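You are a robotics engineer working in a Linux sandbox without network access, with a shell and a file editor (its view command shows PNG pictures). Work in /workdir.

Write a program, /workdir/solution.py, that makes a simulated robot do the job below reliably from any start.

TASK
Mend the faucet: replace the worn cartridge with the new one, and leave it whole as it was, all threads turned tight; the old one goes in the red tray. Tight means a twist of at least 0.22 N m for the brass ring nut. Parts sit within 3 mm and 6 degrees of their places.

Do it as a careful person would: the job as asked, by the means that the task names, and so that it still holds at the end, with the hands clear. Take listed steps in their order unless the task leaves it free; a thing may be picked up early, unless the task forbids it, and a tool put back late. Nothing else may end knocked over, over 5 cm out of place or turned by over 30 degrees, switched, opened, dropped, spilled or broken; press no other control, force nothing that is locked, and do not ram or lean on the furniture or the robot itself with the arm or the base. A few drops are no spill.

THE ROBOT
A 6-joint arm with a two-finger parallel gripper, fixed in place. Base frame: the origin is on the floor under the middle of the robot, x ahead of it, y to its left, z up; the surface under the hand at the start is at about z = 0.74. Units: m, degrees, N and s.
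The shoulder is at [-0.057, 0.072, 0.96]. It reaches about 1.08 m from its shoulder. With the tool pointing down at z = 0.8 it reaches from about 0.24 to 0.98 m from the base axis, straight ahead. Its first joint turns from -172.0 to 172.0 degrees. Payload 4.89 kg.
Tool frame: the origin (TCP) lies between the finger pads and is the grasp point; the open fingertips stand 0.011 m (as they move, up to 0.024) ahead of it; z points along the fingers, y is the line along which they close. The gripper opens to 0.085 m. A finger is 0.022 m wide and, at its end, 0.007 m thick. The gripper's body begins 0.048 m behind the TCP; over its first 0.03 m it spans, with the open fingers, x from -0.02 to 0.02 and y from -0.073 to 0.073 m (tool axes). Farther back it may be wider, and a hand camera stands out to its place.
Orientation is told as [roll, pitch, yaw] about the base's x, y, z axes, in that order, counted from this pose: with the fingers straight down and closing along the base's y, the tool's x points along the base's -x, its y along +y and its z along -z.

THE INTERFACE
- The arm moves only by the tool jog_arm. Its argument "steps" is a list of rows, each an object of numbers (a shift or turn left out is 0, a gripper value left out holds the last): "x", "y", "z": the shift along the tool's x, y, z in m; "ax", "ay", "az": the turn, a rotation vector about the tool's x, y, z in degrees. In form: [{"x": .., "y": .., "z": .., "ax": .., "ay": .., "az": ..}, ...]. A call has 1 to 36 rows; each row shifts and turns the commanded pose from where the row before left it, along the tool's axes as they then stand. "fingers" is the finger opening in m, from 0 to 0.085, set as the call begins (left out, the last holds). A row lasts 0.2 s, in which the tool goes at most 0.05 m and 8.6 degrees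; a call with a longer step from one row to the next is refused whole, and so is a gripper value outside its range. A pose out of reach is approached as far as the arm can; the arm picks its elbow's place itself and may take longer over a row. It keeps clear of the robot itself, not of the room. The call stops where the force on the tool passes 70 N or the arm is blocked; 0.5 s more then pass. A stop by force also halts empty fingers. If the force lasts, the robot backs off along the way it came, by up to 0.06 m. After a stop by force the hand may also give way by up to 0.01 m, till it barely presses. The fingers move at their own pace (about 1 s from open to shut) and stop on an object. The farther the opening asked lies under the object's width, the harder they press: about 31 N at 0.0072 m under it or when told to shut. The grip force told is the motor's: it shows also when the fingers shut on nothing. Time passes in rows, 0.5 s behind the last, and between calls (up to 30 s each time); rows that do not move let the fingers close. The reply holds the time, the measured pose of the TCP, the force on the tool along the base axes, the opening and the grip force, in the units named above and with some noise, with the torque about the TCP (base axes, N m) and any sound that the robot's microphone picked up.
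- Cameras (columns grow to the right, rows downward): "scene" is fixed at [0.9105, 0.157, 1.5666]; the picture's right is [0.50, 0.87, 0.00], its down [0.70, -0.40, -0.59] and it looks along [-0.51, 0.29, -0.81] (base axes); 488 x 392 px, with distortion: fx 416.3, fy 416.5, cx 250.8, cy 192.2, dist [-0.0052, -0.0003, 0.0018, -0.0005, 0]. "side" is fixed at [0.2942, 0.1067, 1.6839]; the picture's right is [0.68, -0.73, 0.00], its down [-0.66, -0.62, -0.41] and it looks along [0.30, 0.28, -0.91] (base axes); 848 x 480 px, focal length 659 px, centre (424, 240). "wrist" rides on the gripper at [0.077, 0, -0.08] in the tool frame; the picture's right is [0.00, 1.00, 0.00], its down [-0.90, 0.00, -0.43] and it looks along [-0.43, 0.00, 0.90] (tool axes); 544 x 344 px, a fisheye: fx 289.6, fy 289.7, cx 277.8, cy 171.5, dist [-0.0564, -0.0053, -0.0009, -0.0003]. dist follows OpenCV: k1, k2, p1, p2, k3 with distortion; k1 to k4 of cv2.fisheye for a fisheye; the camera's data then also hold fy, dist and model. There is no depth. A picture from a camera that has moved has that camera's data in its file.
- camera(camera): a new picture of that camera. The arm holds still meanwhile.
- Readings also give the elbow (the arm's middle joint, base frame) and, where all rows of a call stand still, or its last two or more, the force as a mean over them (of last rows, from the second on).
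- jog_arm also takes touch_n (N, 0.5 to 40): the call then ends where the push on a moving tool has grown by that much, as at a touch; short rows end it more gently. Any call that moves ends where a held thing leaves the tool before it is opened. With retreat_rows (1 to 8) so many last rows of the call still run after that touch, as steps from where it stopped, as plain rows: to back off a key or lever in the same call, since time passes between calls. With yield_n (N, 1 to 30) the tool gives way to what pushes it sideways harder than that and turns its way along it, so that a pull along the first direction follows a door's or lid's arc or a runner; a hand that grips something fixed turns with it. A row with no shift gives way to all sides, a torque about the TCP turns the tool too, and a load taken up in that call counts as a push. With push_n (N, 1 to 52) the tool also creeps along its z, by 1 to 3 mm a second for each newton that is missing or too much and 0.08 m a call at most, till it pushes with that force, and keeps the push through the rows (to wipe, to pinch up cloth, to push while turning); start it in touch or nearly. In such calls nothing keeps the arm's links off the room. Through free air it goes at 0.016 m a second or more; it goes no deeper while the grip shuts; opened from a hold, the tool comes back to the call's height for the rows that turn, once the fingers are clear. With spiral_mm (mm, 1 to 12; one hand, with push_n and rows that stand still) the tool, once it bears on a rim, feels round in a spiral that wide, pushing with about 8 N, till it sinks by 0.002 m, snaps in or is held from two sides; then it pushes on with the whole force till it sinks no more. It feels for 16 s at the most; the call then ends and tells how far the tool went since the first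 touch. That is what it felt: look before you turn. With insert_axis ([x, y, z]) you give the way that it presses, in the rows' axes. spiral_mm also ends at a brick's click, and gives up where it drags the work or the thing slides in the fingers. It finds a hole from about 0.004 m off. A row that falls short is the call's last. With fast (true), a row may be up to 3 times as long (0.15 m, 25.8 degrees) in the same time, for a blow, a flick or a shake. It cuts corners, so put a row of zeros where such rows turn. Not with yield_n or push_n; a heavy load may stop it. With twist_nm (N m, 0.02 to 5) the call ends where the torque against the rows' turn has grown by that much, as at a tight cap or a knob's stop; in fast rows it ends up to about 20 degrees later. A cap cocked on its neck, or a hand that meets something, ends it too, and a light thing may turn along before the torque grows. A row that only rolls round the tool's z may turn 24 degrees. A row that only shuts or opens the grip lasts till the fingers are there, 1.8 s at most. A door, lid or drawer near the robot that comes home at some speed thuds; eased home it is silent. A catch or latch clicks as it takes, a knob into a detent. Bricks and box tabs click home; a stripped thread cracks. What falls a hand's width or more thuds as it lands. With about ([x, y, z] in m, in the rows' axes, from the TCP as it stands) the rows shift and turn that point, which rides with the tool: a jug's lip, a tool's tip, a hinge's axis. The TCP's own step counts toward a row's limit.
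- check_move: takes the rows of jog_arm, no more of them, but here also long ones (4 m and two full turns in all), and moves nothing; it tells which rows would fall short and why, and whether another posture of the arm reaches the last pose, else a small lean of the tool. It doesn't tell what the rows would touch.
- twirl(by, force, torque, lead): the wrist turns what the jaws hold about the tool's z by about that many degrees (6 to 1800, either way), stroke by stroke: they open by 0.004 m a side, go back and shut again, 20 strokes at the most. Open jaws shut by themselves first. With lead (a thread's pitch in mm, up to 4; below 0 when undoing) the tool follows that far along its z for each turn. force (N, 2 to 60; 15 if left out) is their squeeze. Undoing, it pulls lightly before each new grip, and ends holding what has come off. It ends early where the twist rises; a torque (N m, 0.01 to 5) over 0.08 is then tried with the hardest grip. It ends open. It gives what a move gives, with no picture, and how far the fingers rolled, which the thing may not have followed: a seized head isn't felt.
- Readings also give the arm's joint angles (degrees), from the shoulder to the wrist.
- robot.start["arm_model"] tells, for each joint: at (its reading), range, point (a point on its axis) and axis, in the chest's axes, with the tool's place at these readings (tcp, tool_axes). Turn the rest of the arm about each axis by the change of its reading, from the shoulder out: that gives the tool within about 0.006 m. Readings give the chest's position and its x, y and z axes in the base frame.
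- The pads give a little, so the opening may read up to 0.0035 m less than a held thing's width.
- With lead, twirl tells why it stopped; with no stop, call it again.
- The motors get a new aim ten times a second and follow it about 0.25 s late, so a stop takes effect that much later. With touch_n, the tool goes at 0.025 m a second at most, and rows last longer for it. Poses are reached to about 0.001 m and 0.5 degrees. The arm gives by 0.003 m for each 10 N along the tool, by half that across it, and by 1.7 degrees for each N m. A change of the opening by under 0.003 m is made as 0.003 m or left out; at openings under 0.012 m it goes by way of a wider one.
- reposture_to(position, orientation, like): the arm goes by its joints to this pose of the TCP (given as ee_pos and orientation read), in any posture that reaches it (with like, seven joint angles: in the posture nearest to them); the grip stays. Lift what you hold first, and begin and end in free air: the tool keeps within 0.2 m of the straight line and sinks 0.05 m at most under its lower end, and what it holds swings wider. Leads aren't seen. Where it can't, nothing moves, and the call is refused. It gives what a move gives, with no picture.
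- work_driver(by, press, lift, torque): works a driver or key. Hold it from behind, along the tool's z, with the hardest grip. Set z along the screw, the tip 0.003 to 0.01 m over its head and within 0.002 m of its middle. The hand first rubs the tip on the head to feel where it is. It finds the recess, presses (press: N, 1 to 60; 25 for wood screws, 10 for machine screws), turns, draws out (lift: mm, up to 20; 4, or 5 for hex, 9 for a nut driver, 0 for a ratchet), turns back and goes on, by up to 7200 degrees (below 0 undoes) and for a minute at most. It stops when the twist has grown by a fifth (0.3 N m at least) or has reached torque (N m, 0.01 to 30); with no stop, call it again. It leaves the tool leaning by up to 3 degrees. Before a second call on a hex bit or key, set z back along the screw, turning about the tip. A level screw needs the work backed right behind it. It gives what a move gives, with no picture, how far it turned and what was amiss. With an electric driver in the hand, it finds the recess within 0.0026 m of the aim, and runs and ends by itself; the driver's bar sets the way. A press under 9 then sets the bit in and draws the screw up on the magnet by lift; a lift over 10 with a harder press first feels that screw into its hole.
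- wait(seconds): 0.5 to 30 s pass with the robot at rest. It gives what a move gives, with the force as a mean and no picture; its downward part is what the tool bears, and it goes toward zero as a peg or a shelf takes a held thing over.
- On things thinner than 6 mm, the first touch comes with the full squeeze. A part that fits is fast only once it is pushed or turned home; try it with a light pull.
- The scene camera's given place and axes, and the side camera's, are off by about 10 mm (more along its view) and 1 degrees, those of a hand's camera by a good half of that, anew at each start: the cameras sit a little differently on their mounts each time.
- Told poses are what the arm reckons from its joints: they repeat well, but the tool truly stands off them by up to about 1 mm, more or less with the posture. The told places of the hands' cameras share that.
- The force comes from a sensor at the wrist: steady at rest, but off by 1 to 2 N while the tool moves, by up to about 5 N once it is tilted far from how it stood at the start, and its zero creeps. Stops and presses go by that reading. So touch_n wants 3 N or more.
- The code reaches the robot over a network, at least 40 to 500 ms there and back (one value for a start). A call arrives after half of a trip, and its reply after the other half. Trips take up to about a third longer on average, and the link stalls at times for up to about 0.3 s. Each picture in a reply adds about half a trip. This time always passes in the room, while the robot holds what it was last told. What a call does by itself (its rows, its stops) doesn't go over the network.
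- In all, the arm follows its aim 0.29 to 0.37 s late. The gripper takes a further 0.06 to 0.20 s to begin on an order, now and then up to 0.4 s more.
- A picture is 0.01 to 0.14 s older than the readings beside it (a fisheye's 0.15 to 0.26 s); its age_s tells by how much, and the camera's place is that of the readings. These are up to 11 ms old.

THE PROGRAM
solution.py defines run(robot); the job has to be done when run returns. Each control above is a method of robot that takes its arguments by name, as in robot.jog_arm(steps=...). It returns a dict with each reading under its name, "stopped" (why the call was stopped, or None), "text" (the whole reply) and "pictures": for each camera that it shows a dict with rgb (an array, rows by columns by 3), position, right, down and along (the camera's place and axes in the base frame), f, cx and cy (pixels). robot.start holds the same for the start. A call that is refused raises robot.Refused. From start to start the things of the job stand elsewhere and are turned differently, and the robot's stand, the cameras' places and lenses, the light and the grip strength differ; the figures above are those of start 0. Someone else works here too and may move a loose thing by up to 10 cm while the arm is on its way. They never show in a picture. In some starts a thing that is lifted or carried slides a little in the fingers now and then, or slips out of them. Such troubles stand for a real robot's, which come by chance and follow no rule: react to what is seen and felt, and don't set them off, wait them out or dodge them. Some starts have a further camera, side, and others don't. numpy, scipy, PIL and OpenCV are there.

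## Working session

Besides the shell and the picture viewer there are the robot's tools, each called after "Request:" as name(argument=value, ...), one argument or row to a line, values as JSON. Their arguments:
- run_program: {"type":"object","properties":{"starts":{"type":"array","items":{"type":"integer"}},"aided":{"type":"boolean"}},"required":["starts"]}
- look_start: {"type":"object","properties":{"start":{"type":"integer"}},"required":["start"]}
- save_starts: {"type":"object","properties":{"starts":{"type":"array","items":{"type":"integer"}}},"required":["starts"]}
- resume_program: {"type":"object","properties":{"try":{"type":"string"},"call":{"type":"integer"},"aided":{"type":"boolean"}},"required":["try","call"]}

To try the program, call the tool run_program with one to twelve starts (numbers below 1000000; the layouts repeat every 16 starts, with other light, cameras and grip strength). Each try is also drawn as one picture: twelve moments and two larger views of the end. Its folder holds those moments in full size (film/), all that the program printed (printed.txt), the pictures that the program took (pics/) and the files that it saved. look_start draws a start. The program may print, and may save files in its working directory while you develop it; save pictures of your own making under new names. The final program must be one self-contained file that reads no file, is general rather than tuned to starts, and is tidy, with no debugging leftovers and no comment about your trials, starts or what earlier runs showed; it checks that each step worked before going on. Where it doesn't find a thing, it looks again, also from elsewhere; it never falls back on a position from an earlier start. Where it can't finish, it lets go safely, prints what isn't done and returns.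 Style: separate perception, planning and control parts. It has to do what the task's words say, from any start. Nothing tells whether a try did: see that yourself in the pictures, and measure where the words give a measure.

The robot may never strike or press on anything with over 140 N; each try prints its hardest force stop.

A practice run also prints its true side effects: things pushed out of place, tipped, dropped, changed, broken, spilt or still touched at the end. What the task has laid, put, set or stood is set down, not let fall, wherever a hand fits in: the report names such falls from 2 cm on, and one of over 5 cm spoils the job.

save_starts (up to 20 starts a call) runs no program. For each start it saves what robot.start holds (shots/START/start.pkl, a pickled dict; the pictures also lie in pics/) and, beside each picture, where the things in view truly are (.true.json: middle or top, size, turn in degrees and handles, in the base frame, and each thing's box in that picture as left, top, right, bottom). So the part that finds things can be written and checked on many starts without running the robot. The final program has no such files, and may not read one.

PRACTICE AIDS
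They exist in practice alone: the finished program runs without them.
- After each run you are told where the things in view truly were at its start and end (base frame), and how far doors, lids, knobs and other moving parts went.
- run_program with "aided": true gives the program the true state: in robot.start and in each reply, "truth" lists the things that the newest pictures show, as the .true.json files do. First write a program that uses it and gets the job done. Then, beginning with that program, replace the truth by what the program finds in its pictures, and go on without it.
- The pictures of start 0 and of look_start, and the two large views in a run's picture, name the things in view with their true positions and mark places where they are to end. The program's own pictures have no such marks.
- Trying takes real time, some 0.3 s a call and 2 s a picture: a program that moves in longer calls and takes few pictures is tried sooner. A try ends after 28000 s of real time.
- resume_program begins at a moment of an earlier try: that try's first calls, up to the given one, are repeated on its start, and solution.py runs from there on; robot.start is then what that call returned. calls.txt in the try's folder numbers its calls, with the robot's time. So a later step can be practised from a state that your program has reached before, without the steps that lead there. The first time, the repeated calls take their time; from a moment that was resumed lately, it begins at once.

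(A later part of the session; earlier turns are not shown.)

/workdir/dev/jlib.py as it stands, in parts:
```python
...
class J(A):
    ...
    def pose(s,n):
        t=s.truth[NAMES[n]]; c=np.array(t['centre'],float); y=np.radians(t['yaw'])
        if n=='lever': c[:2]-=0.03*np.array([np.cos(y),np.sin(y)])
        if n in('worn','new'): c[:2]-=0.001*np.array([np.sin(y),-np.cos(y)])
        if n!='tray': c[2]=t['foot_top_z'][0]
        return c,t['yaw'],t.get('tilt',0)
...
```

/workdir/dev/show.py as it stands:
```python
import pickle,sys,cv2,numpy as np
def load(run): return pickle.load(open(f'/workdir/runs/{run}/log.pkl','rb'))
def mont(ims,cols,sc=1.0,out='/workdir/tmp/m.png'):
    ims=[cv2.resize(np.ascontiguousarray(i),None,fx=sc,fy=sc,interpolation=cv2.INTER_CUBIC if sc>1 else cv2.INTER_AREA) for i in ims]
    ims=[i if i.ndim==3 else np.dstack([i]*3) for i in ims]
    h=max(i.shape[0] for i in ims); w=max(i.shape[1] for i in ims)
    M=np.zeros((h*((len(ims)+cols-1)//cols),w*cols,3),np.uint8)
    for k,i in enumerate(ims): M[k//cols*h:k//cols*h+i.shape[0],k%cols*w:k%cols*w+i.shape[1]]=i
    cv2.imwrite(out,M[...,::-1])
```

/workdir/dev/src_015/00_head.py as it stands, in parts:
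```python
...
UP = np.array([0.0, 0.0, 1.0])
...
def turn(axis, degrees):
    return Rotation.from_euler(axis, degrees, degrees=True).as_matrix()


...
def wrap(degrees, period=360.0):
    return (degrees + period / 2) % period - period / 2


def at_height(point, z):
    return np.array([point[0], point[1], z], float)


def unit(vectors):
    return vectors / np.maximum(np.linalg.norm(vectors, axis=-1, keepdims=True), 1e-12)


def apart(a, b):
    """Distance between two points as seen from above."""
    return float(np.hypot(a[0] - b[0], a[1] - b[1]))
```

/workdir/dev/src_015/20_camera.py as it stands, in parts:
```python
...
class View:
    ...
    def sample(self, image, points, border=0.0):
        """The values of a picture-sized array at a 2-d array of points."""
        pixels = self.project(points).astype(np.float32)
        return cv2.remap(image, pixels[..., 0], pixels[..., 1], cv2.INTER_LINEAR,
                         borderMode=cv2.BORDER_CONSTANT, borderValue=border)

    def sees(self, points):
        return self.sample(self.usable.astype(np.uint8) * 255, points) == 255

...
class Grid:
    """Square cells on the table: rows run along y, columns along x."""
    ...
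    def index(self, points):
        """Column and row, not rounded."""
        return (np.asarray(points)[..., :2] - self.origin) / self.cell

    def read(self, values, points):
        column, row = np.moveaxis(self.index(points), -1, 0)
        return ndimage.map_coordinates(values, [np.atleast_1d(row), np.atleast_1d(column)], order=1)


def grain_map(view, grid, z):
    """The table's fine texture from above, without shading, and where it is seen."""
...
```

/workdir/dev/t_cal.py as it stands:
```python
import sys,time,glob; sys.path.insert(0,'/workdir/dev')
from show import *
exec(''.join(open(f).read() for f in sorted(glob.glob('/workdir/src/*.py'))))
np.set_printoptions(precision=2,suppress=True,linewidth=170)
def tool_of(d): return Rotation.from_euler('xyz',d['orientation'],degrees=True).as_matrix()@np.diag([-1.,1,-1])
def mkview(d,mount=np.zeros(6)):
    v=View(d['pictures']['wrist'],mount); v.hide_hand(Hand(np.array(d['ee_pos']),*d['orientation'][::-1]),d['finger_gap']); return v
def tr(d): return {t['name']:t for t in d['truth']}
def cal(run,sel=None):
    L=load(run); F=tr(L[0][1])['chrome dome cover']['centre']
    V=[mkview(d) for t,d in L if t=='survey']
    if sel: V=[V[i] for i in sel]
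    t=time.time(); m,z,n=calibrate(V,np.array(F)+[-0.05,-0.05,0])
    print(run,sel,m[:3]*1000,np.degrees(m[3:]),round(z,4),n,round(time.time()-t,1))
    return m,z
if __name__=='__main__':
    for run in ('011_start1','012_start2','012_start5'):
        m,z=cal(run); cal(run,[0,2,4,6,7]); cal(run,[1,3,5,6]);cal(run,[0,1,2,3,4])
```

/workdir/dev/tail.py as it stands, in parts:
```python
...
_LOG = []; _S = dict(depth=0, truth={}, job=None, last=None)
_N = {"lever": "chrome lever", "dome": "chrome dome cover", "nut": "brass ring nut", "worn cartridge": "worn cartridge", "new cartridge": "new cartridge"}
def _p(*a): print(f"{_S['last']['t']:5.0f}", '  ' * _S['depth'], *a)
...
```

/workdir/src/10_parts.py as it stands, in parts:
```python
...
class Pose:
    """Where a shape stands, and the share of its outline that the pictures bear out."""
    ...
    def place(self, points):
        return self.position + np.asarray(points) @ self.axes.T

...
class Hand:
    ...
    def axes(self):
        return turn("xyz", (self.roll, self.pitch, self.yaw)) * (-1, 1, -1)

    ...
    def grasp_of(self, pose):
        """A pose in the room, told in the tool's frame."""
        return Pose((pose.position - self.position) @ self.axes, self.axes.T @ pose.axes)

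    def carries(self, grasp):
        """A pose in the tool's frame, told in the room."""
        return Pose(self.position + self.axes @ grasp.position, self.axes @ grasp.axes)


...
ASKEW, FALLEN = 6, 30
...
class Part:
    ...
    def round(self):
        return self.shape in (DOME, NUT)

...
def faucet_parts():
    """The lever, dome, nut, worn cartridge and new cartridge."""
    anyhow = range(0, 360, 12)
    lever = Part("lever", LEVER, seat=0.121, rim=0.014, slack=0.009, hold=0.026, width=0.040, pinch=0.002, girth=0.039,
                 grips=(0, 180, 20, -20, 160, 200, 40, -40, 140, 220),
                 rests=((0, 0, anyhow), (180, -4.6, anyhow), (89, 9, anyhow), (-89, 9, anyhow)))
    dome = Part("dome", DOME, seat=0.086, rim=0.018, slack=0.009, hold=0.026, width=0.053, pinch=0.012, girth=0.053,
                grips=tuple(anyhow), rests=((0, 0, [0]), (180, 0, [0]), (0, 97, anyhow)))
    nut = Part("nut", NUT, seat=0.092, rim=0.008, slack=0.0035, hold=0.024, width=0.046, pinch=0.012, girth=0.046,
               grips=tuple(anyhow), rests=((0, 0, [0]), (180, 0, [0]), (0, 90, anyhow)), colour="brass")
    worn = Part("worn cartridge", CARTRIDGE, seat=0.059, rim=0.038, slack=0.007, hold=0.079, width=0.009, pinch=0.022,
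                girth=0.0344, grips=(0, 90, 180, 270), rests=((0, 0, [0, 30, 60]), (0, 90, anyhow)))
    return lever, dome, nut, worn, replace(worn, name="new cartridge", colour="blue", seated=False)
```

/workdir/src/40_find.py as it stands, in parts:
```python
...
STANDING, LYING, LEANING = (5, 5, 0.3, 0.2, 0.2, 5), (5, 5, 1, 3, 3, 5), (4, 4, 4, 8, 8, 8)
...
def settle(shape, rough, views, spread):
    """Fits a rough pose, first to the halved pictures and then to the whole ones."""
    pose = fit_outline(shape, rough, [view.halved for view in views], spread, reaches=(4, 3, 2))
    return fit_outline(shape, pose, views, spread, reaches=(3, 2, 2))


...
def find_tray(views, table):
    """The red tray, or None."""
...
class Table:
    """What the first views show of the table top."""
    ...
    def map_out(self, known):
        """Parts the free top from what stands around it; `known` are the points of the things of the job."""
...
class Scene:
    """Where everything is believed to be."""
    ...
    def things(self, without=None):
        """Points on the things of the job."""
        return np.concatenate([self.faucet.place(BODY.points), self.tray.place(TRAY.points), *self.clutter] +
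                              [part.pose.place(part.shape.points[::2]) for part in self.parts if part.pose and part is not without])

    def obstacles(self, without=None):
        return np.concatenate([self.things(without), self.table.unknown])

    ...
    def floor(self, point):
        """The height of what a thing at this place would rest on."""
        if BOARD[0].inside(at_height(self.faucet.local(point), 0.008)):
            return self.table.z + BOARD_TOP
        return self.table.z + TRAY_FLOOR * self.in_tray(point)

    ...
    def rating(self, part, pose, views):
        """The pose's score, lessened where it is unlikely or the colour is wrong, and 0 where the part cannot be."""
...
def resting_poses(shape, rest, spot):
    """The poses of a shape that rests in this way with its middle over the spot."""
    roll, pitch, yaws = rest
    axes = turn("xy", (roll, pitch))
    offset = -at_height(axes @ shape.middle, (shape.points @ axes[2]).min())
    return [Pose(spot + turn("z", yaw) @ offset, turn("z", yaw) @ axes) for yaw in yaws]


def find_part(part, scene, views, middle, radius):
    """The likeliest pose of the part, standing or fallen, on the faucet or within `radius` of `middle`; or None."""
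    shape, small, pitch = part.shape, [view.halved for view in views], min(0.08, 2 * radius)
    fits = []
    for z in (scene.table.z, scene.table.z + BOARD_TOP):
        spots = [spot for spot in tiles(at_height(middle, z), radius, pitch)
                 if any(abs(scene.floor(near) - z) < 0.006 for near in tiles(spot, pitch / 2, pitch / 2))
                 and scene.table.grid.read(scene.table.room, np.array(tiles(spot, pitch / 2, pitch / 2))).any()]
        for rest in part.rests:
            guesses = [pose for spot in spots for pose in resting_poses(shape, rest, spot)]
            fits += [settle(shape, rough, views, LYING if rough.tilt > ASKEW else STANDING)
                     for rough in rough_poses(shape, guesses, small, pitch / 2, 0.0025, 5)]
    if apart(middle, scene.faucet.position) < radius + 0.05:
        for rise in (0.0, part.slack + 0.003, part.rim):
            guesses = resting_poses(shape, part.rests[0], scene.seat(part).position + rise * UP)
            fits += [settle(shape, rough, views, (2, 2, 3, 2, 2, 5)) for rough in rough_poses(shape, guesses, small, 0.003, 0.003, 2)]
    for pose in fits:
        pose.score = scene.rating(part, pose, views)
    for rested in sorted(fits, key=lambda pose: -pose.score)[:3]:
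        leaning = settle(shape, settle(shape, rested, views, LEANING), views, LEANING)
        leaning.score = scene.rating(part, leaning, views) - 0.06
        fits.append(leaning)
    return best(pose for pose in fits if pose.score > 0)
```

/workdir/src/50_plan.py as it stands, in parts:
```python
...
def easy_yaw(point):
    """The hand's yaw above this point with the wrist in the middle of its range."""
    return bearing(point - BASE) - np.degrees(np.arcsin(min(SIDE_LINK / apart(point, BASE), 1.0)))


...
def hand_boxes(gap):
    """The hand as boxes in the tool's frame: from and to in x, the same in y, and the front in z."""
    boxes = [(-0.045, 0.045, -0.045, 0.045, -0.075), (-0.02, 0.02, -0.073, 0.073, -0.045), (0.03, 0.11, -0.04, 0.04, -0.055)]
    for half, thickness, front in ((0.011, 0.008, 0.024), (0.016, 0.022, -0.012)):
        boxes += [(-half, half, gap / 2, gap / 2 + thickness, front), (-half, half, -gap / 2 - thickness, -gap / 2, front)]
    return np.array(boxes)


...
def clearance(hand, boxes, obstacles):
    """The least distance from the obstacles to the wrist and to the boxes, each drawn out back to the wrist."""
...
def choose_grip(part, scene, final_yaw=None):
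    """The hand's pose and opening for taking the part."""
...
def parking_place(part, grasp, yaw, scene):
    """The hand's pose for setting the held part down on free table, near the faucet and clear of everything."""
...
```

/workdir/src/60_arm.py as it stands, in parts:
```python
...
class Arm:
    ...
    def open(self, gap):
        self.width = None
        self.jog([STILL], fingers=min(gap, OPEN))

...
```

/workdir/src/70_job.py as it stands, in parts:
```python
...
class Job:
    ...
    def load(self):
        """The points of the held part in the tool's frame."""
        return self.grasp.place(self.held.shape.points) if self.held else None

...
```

```bash
cd /workdir && cat > dev/t_re.py <<'E'
from t_cal import *
NAMES={"lever": "chrome lever", "dome": "chrome dome cover", "nut": "brass ring nut", "worn cartridge": "worn cartridge", "new cartridge": "new cartridge"}
def rebuild(run):
    D=load(run); L=[(c,d) for c,d in D['log'] if 'wrist' in d['pictures']]
    m=D['mount']; faucet=Pose(np.array(D['faucet'][0]),turn('z',D['faucet'][1]))
    views=[mkview(d,m) for c,d in L[2:10]]
    table=Table(views,faucet); parts=faucet_parts()
    tray=find_tray(views[::2],table) or find_tray(views[1::2],table)
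    scene=Scene(table,faucet,tray,parts); table.map_out(scene.things())
    for v in views: v.faucet=faucet
    parts[4].pose=find_part(parts[4],scene,views[1::2],faucet.position,0.35)
    table.map_out(scene.things())
    def view(d):
        v=mkview(d,m); v.faucet=faucet; return v
    return scene,parts,L,view
def fp(p): return f"{p.position*1000} yaw {p.yaw:.0f} tilt {p.tilt:.0f} sc {p.score:.2f}" if p else 'None'
if __name__=='__main__':
  for run in sys.argv[1:]:
    scene,parts,L,view=rebuild(run); parts[4].pose=None
    print(run); seen={}
    for (c0,a),(c1,b) in zip(L[10:],L[11:]):
        if np.abs(np.subtract(a['ee_pos'],b['ee_pos'])[:2]).max()>0.003 or abs(abs(wrap(a['orientation'][2]-b['orientation'][2]))-90)>3 or a['finger_gap']<0.08: continue
        for part in parts:
            t=tr(b).get(NAMES[part.name])
            if not t or apart(t['centre'],b['ee_pos'])>0.04 or t['centre'][2]>0.79: continue
            key=(part.name,tuple(t['centre'])); seen[key]=seen.get(key,0)+1
            if seen[key]>2: continue
            V=[view(a),view(b)]; part.seated=False; rests=part.rests; t0=time.time()
            part.pose=Pose(np.array(b['ee_pos']))
            print(c1,part.name,'TRUE',t['centre'],t['yaw'],t['tilt'],'=>',fp(find_part(part,scene,V,np.array(b['ee_pos']),0.03)),f'{time.time()-t0:.1f}s')
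            out=[]
            for r in rests:
                part.rests=(r,); p=find_part(part,scene,V,np.array(b['ee_pos']),0.03); out.append(f"{r[:2]}: {p.score:.2f}/{p.tilt:.0f}" if p else '-')
            print('      ',out); part.rests=rests; part.pose=None
E
cd dev && python t_re.py 015_start4 015_start1 015_start3
```

```text
015_start4
49 lever TRUE [0.617, 0.45, 0.758] 0.0 0 => [587.62 449.89 740.21] yaw 1 tilt 0 sc 0.43 1.0s
       ['(0, 0): 0.43/0', '(180, -4.6): 0.32/164', '(89, 9): 0.19/90', '(-89, 9): 0.21/95']
78 dome TRUE [0.496, 0.551, 0.755] 0.0 0 => [496.48 551.14 740.42] yaw -0 tilt 0 sc 0.43 0.4s
       ['(0, 0): 0.43/0', '(180, 0): 0.22/172', '(0, 97): 0.20/95']
118 nut TRUE [0.506, 0.65, 0.748] -91.0 0 => [505.97 649.85 739.93] yaw 1 tilt 0 sc 0.67 0.4s
       ['(0, 0): 0.67/0', '(180, 0): 0.27/175', '(0, 90): 0.17/86']
200 worn cartridge TRUE [0.811, 0.472, 0.783] -2.0 0 => [811.13 473.82 741.  ] yaw -3 tilt 0 sc 0.44 0.5s
       ['(0, 0): 0.44/0', '(0, 90): 0.23/82']
204 new cartridge TRUE [0.445, 0.463, 0.779] -20.0 0 => [446.25 464.05 740.25] yaw 70 tilt 0 sc 0.46 0.5s
       ['(0, 0): 0.46/0', '(0, 90): 0.16/90']
206 new cartridge TRUE [0.445, 0.463, 0.779] -20.0 0 => [446.06 464.39 740.39] yaw 73 tilt 0 sc 0.50 0.5s
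       ['(0, 0): 0.50/0', '(0, 90): 0.16/90']
240 nut TRUE [0.506, 0.65, 0.748] -91.0 0 => [505.99 649.79 739.97] yaw 1 tilt 0 sc 0.68 0.4s
       ['(0, 0): 0.68/0', '(180, 0): 0.28/177', '(0, 90): 0.20/85']
286 dome TRUE [0.496, 0.551, 0.755] 0.0 0 => [498.34 553.94 738.39] yaw 2 tilt 6 sc 0.42 0.4s
       ['(0, 0): 0.42/6', '(180, 0): 0.23/176', '(0, 97): 0.23/94']
320 lever TRUE [0.617, 0.45, 0.758] 0.0 0 => [587.48 450.32 740.21] yaw 1 tilt 0 sc 0.44 1.0s
       ['(0, 0): 0.44/0', '(180, -4.6): 0.29/168', '(89, 9): 0.20/83', '(-89, 9): 0.20/95']
350 lever TRUE [0.628, 0.494, 0.753] -20.0 175 => [598.42 504.58 768.27] yaw -20 tilt 175 sc 0.43 1.7s
       ['(0, 0): 0.27/0', '(180, -4.6): 0.43/175', '(89, 9): 0.25/94', '(-89, 9): 0.19/89']
360 lever TRUE [0.628, 0.494, 0.753] -20.0 175 => [598.52 504.33 768.91] yaw -21 tilt 174 sc 0.45 1.7s
       ['(0, 0): 0.28/0', '(180, -4.6): 0.45/174', '(89, 9): 0.23/94', '(-89, 9): 0.27/90']
015_start1
52 lever TRUE [0.577, 0.49, 0.758] 0.0 0 => [547.15 489.19 739.4 ] yaw 0 tilt 0 sc 0.52 1.0s
       ['(0, 0): 0.52/0', '(180, -4.6): 0.24/175', '(89, 9): 0.22/84', '(-89, 9): 0.19/88']
80 dome TRUE [0.497, 0.66, 0.755] 0.0 0 => [497.5  659.22 739.75] yaw 1 tilt 0 sc 0.46 0.4s
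       ['(0, 0): 0.46/0', '(180, 0): 0.20/178', '(0, 97): 0.23/99']
015_start3
49 lever TRUE [0.436, 0.469, 0.758] 0.0 0 => [406.28 469.1  740.45] yaw 0 tilt 0 sc 0.49 1.0s
       ['(0, 0): 0.49/0', '(180, -4.6): 0.27/170', '(89, 9): 0.20/86', '(-89, 9): 0.20/90']
78 dome TRUE [0.447, 0.56, 0.755] 0.0 0 => [446.53 559.5  740.6 ] yaw 1 tilt 0 sc 0.40 0.4s
       ['(0, 0): 0.40/0', '(180, 0): 0.23/175', '(0, 97): 0.23/93']
116 nut TRUE [0.616, 0.389, 0.748] 87.0 0 => [615.5  389.15 740.5 ] yaw 0 tilt 0 sc 0.72 0.4s
       ['(0, 0): 0.72/0', '(180, 0): 0.30/166', '(0, 90): 0.16/89']
```

```bash
cd /workdir && python - <<'E'
def sub(path, old, new, cnt=1):
    s=open(path).read(); assert s.count(old)>=1, (path, old); open(path,'w').write(s.replace(old,new,cnt))
sub('src/40_find.py','''    for rested in sorted(fits, key=lambda pose: -pose.score)[:3]:
        leaning = settle(shape, settle(shape, rested, views, LEANING), views, LEANING)
        leaning.score = scene.rating(part, leaning, views) - 0.06
        fits.append(leaning)
''','''    supports = cKDTree(scene.obstacles(without=part))
    for rested in sorted(fits, key=lambda pose: -pose.score)[:3]:
        leaning = settle(shape, settle(shape, rested, views, LEANING), views, LEANING)
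        if supports.query(leaning.place(shape.points))[0].min() < 0.005:
            fits.append(replace(leaning, score=scene.rating(part, leaning, views) - 0.07))
''')
E
cat > dev/t_plan.py <<'E'
from t_re import *
def fh(h): return f"{np.round(h.position*1000)} yaw {h.yaw:.0f} p {h.pitch:.0f}"
rng=np.random.default_rng(0)
for run in sys.argv[1:]:
    scene,parts,L,view=rebuild(run); F=scene.faucet.position; print(run,F,'easy',easy_yaw(F))
    for part in parts[:3]:
        h,g=choose_grip(part,scene); grasp=h.grasp_of(part.pose); t=time.time(); goal=parking_place(part,grasp,h.yaw,scene)
        part.pose=goal.carries(grasp); part.seated=False
        print(' park',part.name,fh(h),'->',np.round((goal.position-F)*1000),f'{time.time()-t:.1f}s')
    parts[3].pose=Pose(scene.tray.position+0.004*UP); parts[3].seated=False
    for part in (parts[0],parts[1],parts[2],parts[4]):
        keep=part.pose
        for rest in part.rests[1:3]:
          for k in range(2):
            while True:
                spot=F+np.append(rng.uniform([-0.15,-0.17],[0.12,0.1]),0); P=resting_poses(part.shape,rest,spot); part.pose=P[rng.integers(len(P))]
                if cKDTree(scene.obstacles(without=part)[:,:2]).query(part.pose.place(part.shape.points)[:,:2])[0].min()>0.004 and scene.floor(spot)==F[2]: break
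            s=f"  {part.name} {rest[:2]} at {np.round((spot-F)[:2]*1000)}:"
            for step in range(4):
                if part.pose.tilt<FALLEN: break
                try:
                    h,g=choose_grip(part,scene); grasp=h.grasp_of(part.pose); c=clearance(h,hand_boxes(g),scene.obstacles(without=part))
                    t=time.time(); goal=parking_place(part,grasp,h.yaw,scene)
                except Exception as e: s+=' '+str(e); break
                part.pose=goal.carries(grasp)
                s+=f" [y{h.yaw:.0f} p{h.pitch:.0f} c{c*1000:.0f} -> {np.round((goal.position-F)*1000)} y{goal.yaw:.0f} p{goal.pitch:.0f} tilt {part.pose.tilt:.0f} {time.time()-t:.0f}s]"
                a=part.pose.axes[:,2]
                if 30<part.pose.tilt<135:
                    ax=np.cross(a,at_height(a,0)); R=Rotation.from_rotvec(unit(ax)*np.radians(abs(90-part.pose.tilt))).as_matrix() if np.linalg.norm(ax)>1e-6 else np.eye(3)
                    p=Pose(part.pose.position,R@part.pose.axes); p.position=p.position+(F[2]-p.place(part.shape.points)[:,2].min())*UP; part.pose=p
            print(s)
        part.pose=keep
E
cd dev && python t_plan.py 015_start4 015_start1 015_start3
```

```text
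015_start4 [0.64 0.58 0.74] easy 35.71319460842946
 park lever [637. 580. 888.] yaw 0 p 0 -> [ -40. -130.   26.] 0.3s
 park dome [637. 580. 853.] yaw 36 p 0 -> [-130.    0.   26.] 0.7s
 park nut [637. 580. 857.] yaw 36 p 0 -> [-110.  100.   24.] 0.4s
  lever (180, -4.6) at [-146.   50.]: [y-78 p-30 c11 -> [ -20. -170.   24.] y-14 p66 tilt 84 1s] there is no room to put the lever down
  lever (180, -4.6) at [  70. -169.]: [y42 p-30 c24 -> [ -20. -170.   24.] y-14 p66 tilt 84 1s] there is no room to put the lever down
  lever (89, 9) at [-142. -136.]: [y90 p-30 c0 -> [ -50. -150.   20.] y-54 p59 tilt 0 1s]
  lever (89, 9) at [  63. -105.]: there is no room to put the lever down
  dome (180, 0) at [-134.  -79.]: [y165 p-15 c16 -> [-190.   40.   32.] y-54 p66 tilt 99 2s] [y-54 p-30 c19 -> [-190.   40.   20.] y-54 p60 tilt 0 2s]
  dome (180, 0) at [-109.  -48.]: [y-0 p-30 c12 -> [-170.   20.   33.] y-54 p66 tilt 84 2s] [y-54 p-30 c28 -> [-190.   40.   20.] y-54 p60 tilt 0 2s]
  dome (0, 97) at [-136.  -61.]: [y168 p-15 c16 -> [-190.   50.   24.] y-54 p66 tilt 16 2s]
  dome (0, 97) at [-125.  -13.]: [y-120 p0 c24 -> [-190.   50.   29.] y-54 p66 tilt 31 2s] [y-54 p-30 c19 -> [-190.   40.   20.] y-54 p60 tilt 0 2s]
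  nut (180, 0) at [-96.  84.]: there is no room to put the nut down
  nut (180, 0) at [-31.  88.]: [y-75 p0 c16 -> [-320.  -30.   32.] y6 p66 tilt 114 4s] there is no room to put the nut down
  nut (0, 90) at [119.  86.]: there is no room to put the nut down
  nut (0, 90) at [-146.   63.]: there is no room to put the nut down
  new cartridge (0, 90) at [115.  88.]: the new cartridge is out of reach
  new cartridge (0, 90) at [  44. -166.]: [y180 p-15 c0 -> [-160. -100.   29.] y-54 p66 tilt 9 1s]
015_start1 [0.64 0.63 0.74] easy 38.405114287809255
 park lever [638. 629. 887.] yaw -0 p 0 -> [ -90. -120.   26.] 0.3s
 park dome [638. 629. 852.] yaw 36 p 0 -> [-130.   10.   26.] 0.7s
 park nut [638. 629. 856.] yaw 36 p 0 -> [-230.   10.   24.] 0.3s
  lever (180, -4.6) at [ -89. -136.]: there is no room to put the lever down
  lever (180, -4.6) at [-134.  -67.]: there is no room to put the lever down
  lever (89, 9) at [-18.  94.]: [y54 p0 c4 -> [ -40. -130.   32.] y128 p0 tilt 89 1s] there is no room to put the lever down
  lever (89, 9) at [-12. -77.]: [y114 p0 c6 -> [ -40. -130.   32.] y128 p0 tilt 89 1s] there is no room to put the lever down
  dome (180, 0) at [-112.   11.]: there is no room to put the dome down
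  dome (180, 0) at [-98. -28.]: there is no room to put the dome down
  dome (0, 97) at [-130.  -35.]: there is no room to put the dome down
  dome (0, 97) at [-133.   26.]: there is no room to put the dome down
  nut (180, 0) at [-126.  -63.]: there is no room to put the nut down
  nut (180, 0) at [-130. -151.]: there is no room to put the nut down
  nut (0, 90) at [-120.  -60.]: there is no room to put the nut down
  nut (0, 90) at [72. 95.]: [y12 p-30 c7 -> [-190.   80.   34.] y128 p0 tilt 120 1s] there is no room to put the nut down
  new cartridge (0, 90) at [-35.  95.]: [y-60 p0 c9 -> [-170. -150.   29.] y128 p0 tilt 90 1s] [y-52 p-30 c14 -> [-200. -150.   28.] y-32 p60 tilt 0 1s]
  new cartridge (0, 90) at [-125.  -64.]: [y144 p0 c7 -> [-210. -140.   32.] y-32 p66 tilt 24 1s]
015_start3 [0.59 0.53 0.74] easy 34.84011764214529
 park lever [587. 530. 888.] yaw -0 p 0 -> [-180.  -60.   26.] 0.3s
 park dome [587. 530. 853.] yaw 36 p 0 -> [-130.   20.   26.] 0.7s
 park nut [587. 530. 857.] yaw 36 p 0 -> [  30. -140.   24.] 0.3s
  lever (180, -4.6) at [-106.   69.]: [y-30 p-30 c0 -> [-250.  -80.   24.] y-55 p66 tilt 84 1s] [y-60 p-30 c53 -> [-230.  -90.   20.] y-55 p60 tilt 0 1s]
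  lever (180, -4.6) at [-113.  -86.]: [y-30 p-30 c26 -> [-250.  -80.   24.] y-55 p66 tilt 84 1s] [y-60 p-30 c53 -> [-230.  -90.   20.] y-55 p60 tilt 0 1s]
  lever (89, 9) at [-85.  52.]: [y186 p-30 c0 -> [-190. -100.   20.] y-55 p59 tilt 0 1s]
  lever (89, 9) at [-130. -165.]: [y150 p-15 c15 -> [-210.  -70.   18.] y-55 p66 tilt 8 1s]
  dome (180, 0) at [-98.  93.]: [y45 p-30 c14 -> [-220. -130.   33.] y-35 p66 tilt 84 2s] there is no room to put the dome down
  dome (180, 0) at [-98.  85.]: [y15 p-30 c12 -> [-220. -130.   33.] y-35 p66 tilt 84 2s] there is no room to put the dome down
  dome (0, 97) at [-106.   60.]: there is no room to put the dome down
  dome (0, 97) at [-102.   32.]: [y-24 p0 c24 -> [-140.   30.   39.] y125 p0 tilt 97 2s] there is no room to put the dome down
  nut (180, 0) at [-95.  83.]: [y75 p-15 c11 -> [-250. -120.   30.] y-35 p66 tilt 99 1s] there is no room to put the nut down
  nut (180, 0) at [-124. -169.]: there is no room to put the nut down
  nut (0, 90) at [-63.  98.]: [y24 p-15 c8 -> [-150. -130.   35.] y125 p0 tilt 105 1s] there is no room to put the nut down
  nut (0, 90) at [-79.  54.]: there is no room to put the nut down
  new cartridge (0, 90) at [-25. -93.]: [y-24 p-30 c0 -> [-150. -150.   28.] y-35 p60 tilt 0 1s]
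  new cartridge (0, 90) at [-97.  92.]: [y180 p-15 c10 -> [-240. -120.   29.] y-35 p66 tilt 9 1s]
```

```bash
cd /workdir && cat > dev/t_map.py <<'E'
from t_re import *
ims=[]
for run in sys.argv[1:]:
    scene,parts,L,view=rebuild(run); T=scene.table
    V=[view(d) for c,d in L[2:10]]
    acc=np.zeros(T.cells.shape); n=np.zeros(T.cells.shape[:2])
    for v in V:
        s=v.sees(T.cells); acc+=v.sample(v.rgb.astype(np.float32),T.cells)*s[...,None]; n+=s
    im=(acc/np.maximum(n,1)[...,None]).astype(np.uint8)
    ov=im.copy(); ov[~T.top]=ov[~T.top]//2
    for u in T.unknown:
        c,r=T.grid.index(u).round().astype(int); ov[r,c]=(255,int(255*(1-(u[2]-T.z)/0.28)),0)
    fl=Grid(scene.faucet.position,1.0,1.0,0.005)
    grain, seen = (np.array(maps, np.float32) for maps in zip(*[grain_map(v, fl, 0.0) for v in V]))
    total, squares = (grain * seen).sum(0), (grain ** 2 * seen).sum(0)
    shared, whole = (cv2.GaussianBlur(values, (0, 0), 6) for values in (total ** 2 - squares, squares * (seen.sum(0) - 1)))
    cc=np.clip(shared/np.maximum(whole,1e-6),0,1)
    ims+=[im[::-1],ov[::-1],cv2.resize((cc[::-1]*255).astype(np.uint8),(161,161))]
mont(ims,3,2.0)
E
cd dev && python t_map.py 015_start4 015_start1 015_start3
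python - <<'E'
import sys; sys.path.insert(0,'/workdir/dev')
from show import *
mont([cv2.imread(f'/workdir/shots/{s}/pics/000_scene.png')[...,::-1] for s in range(16)],4,0.75,'/workdir/tmp/m2.png')
E
```

```text
(no output)
```

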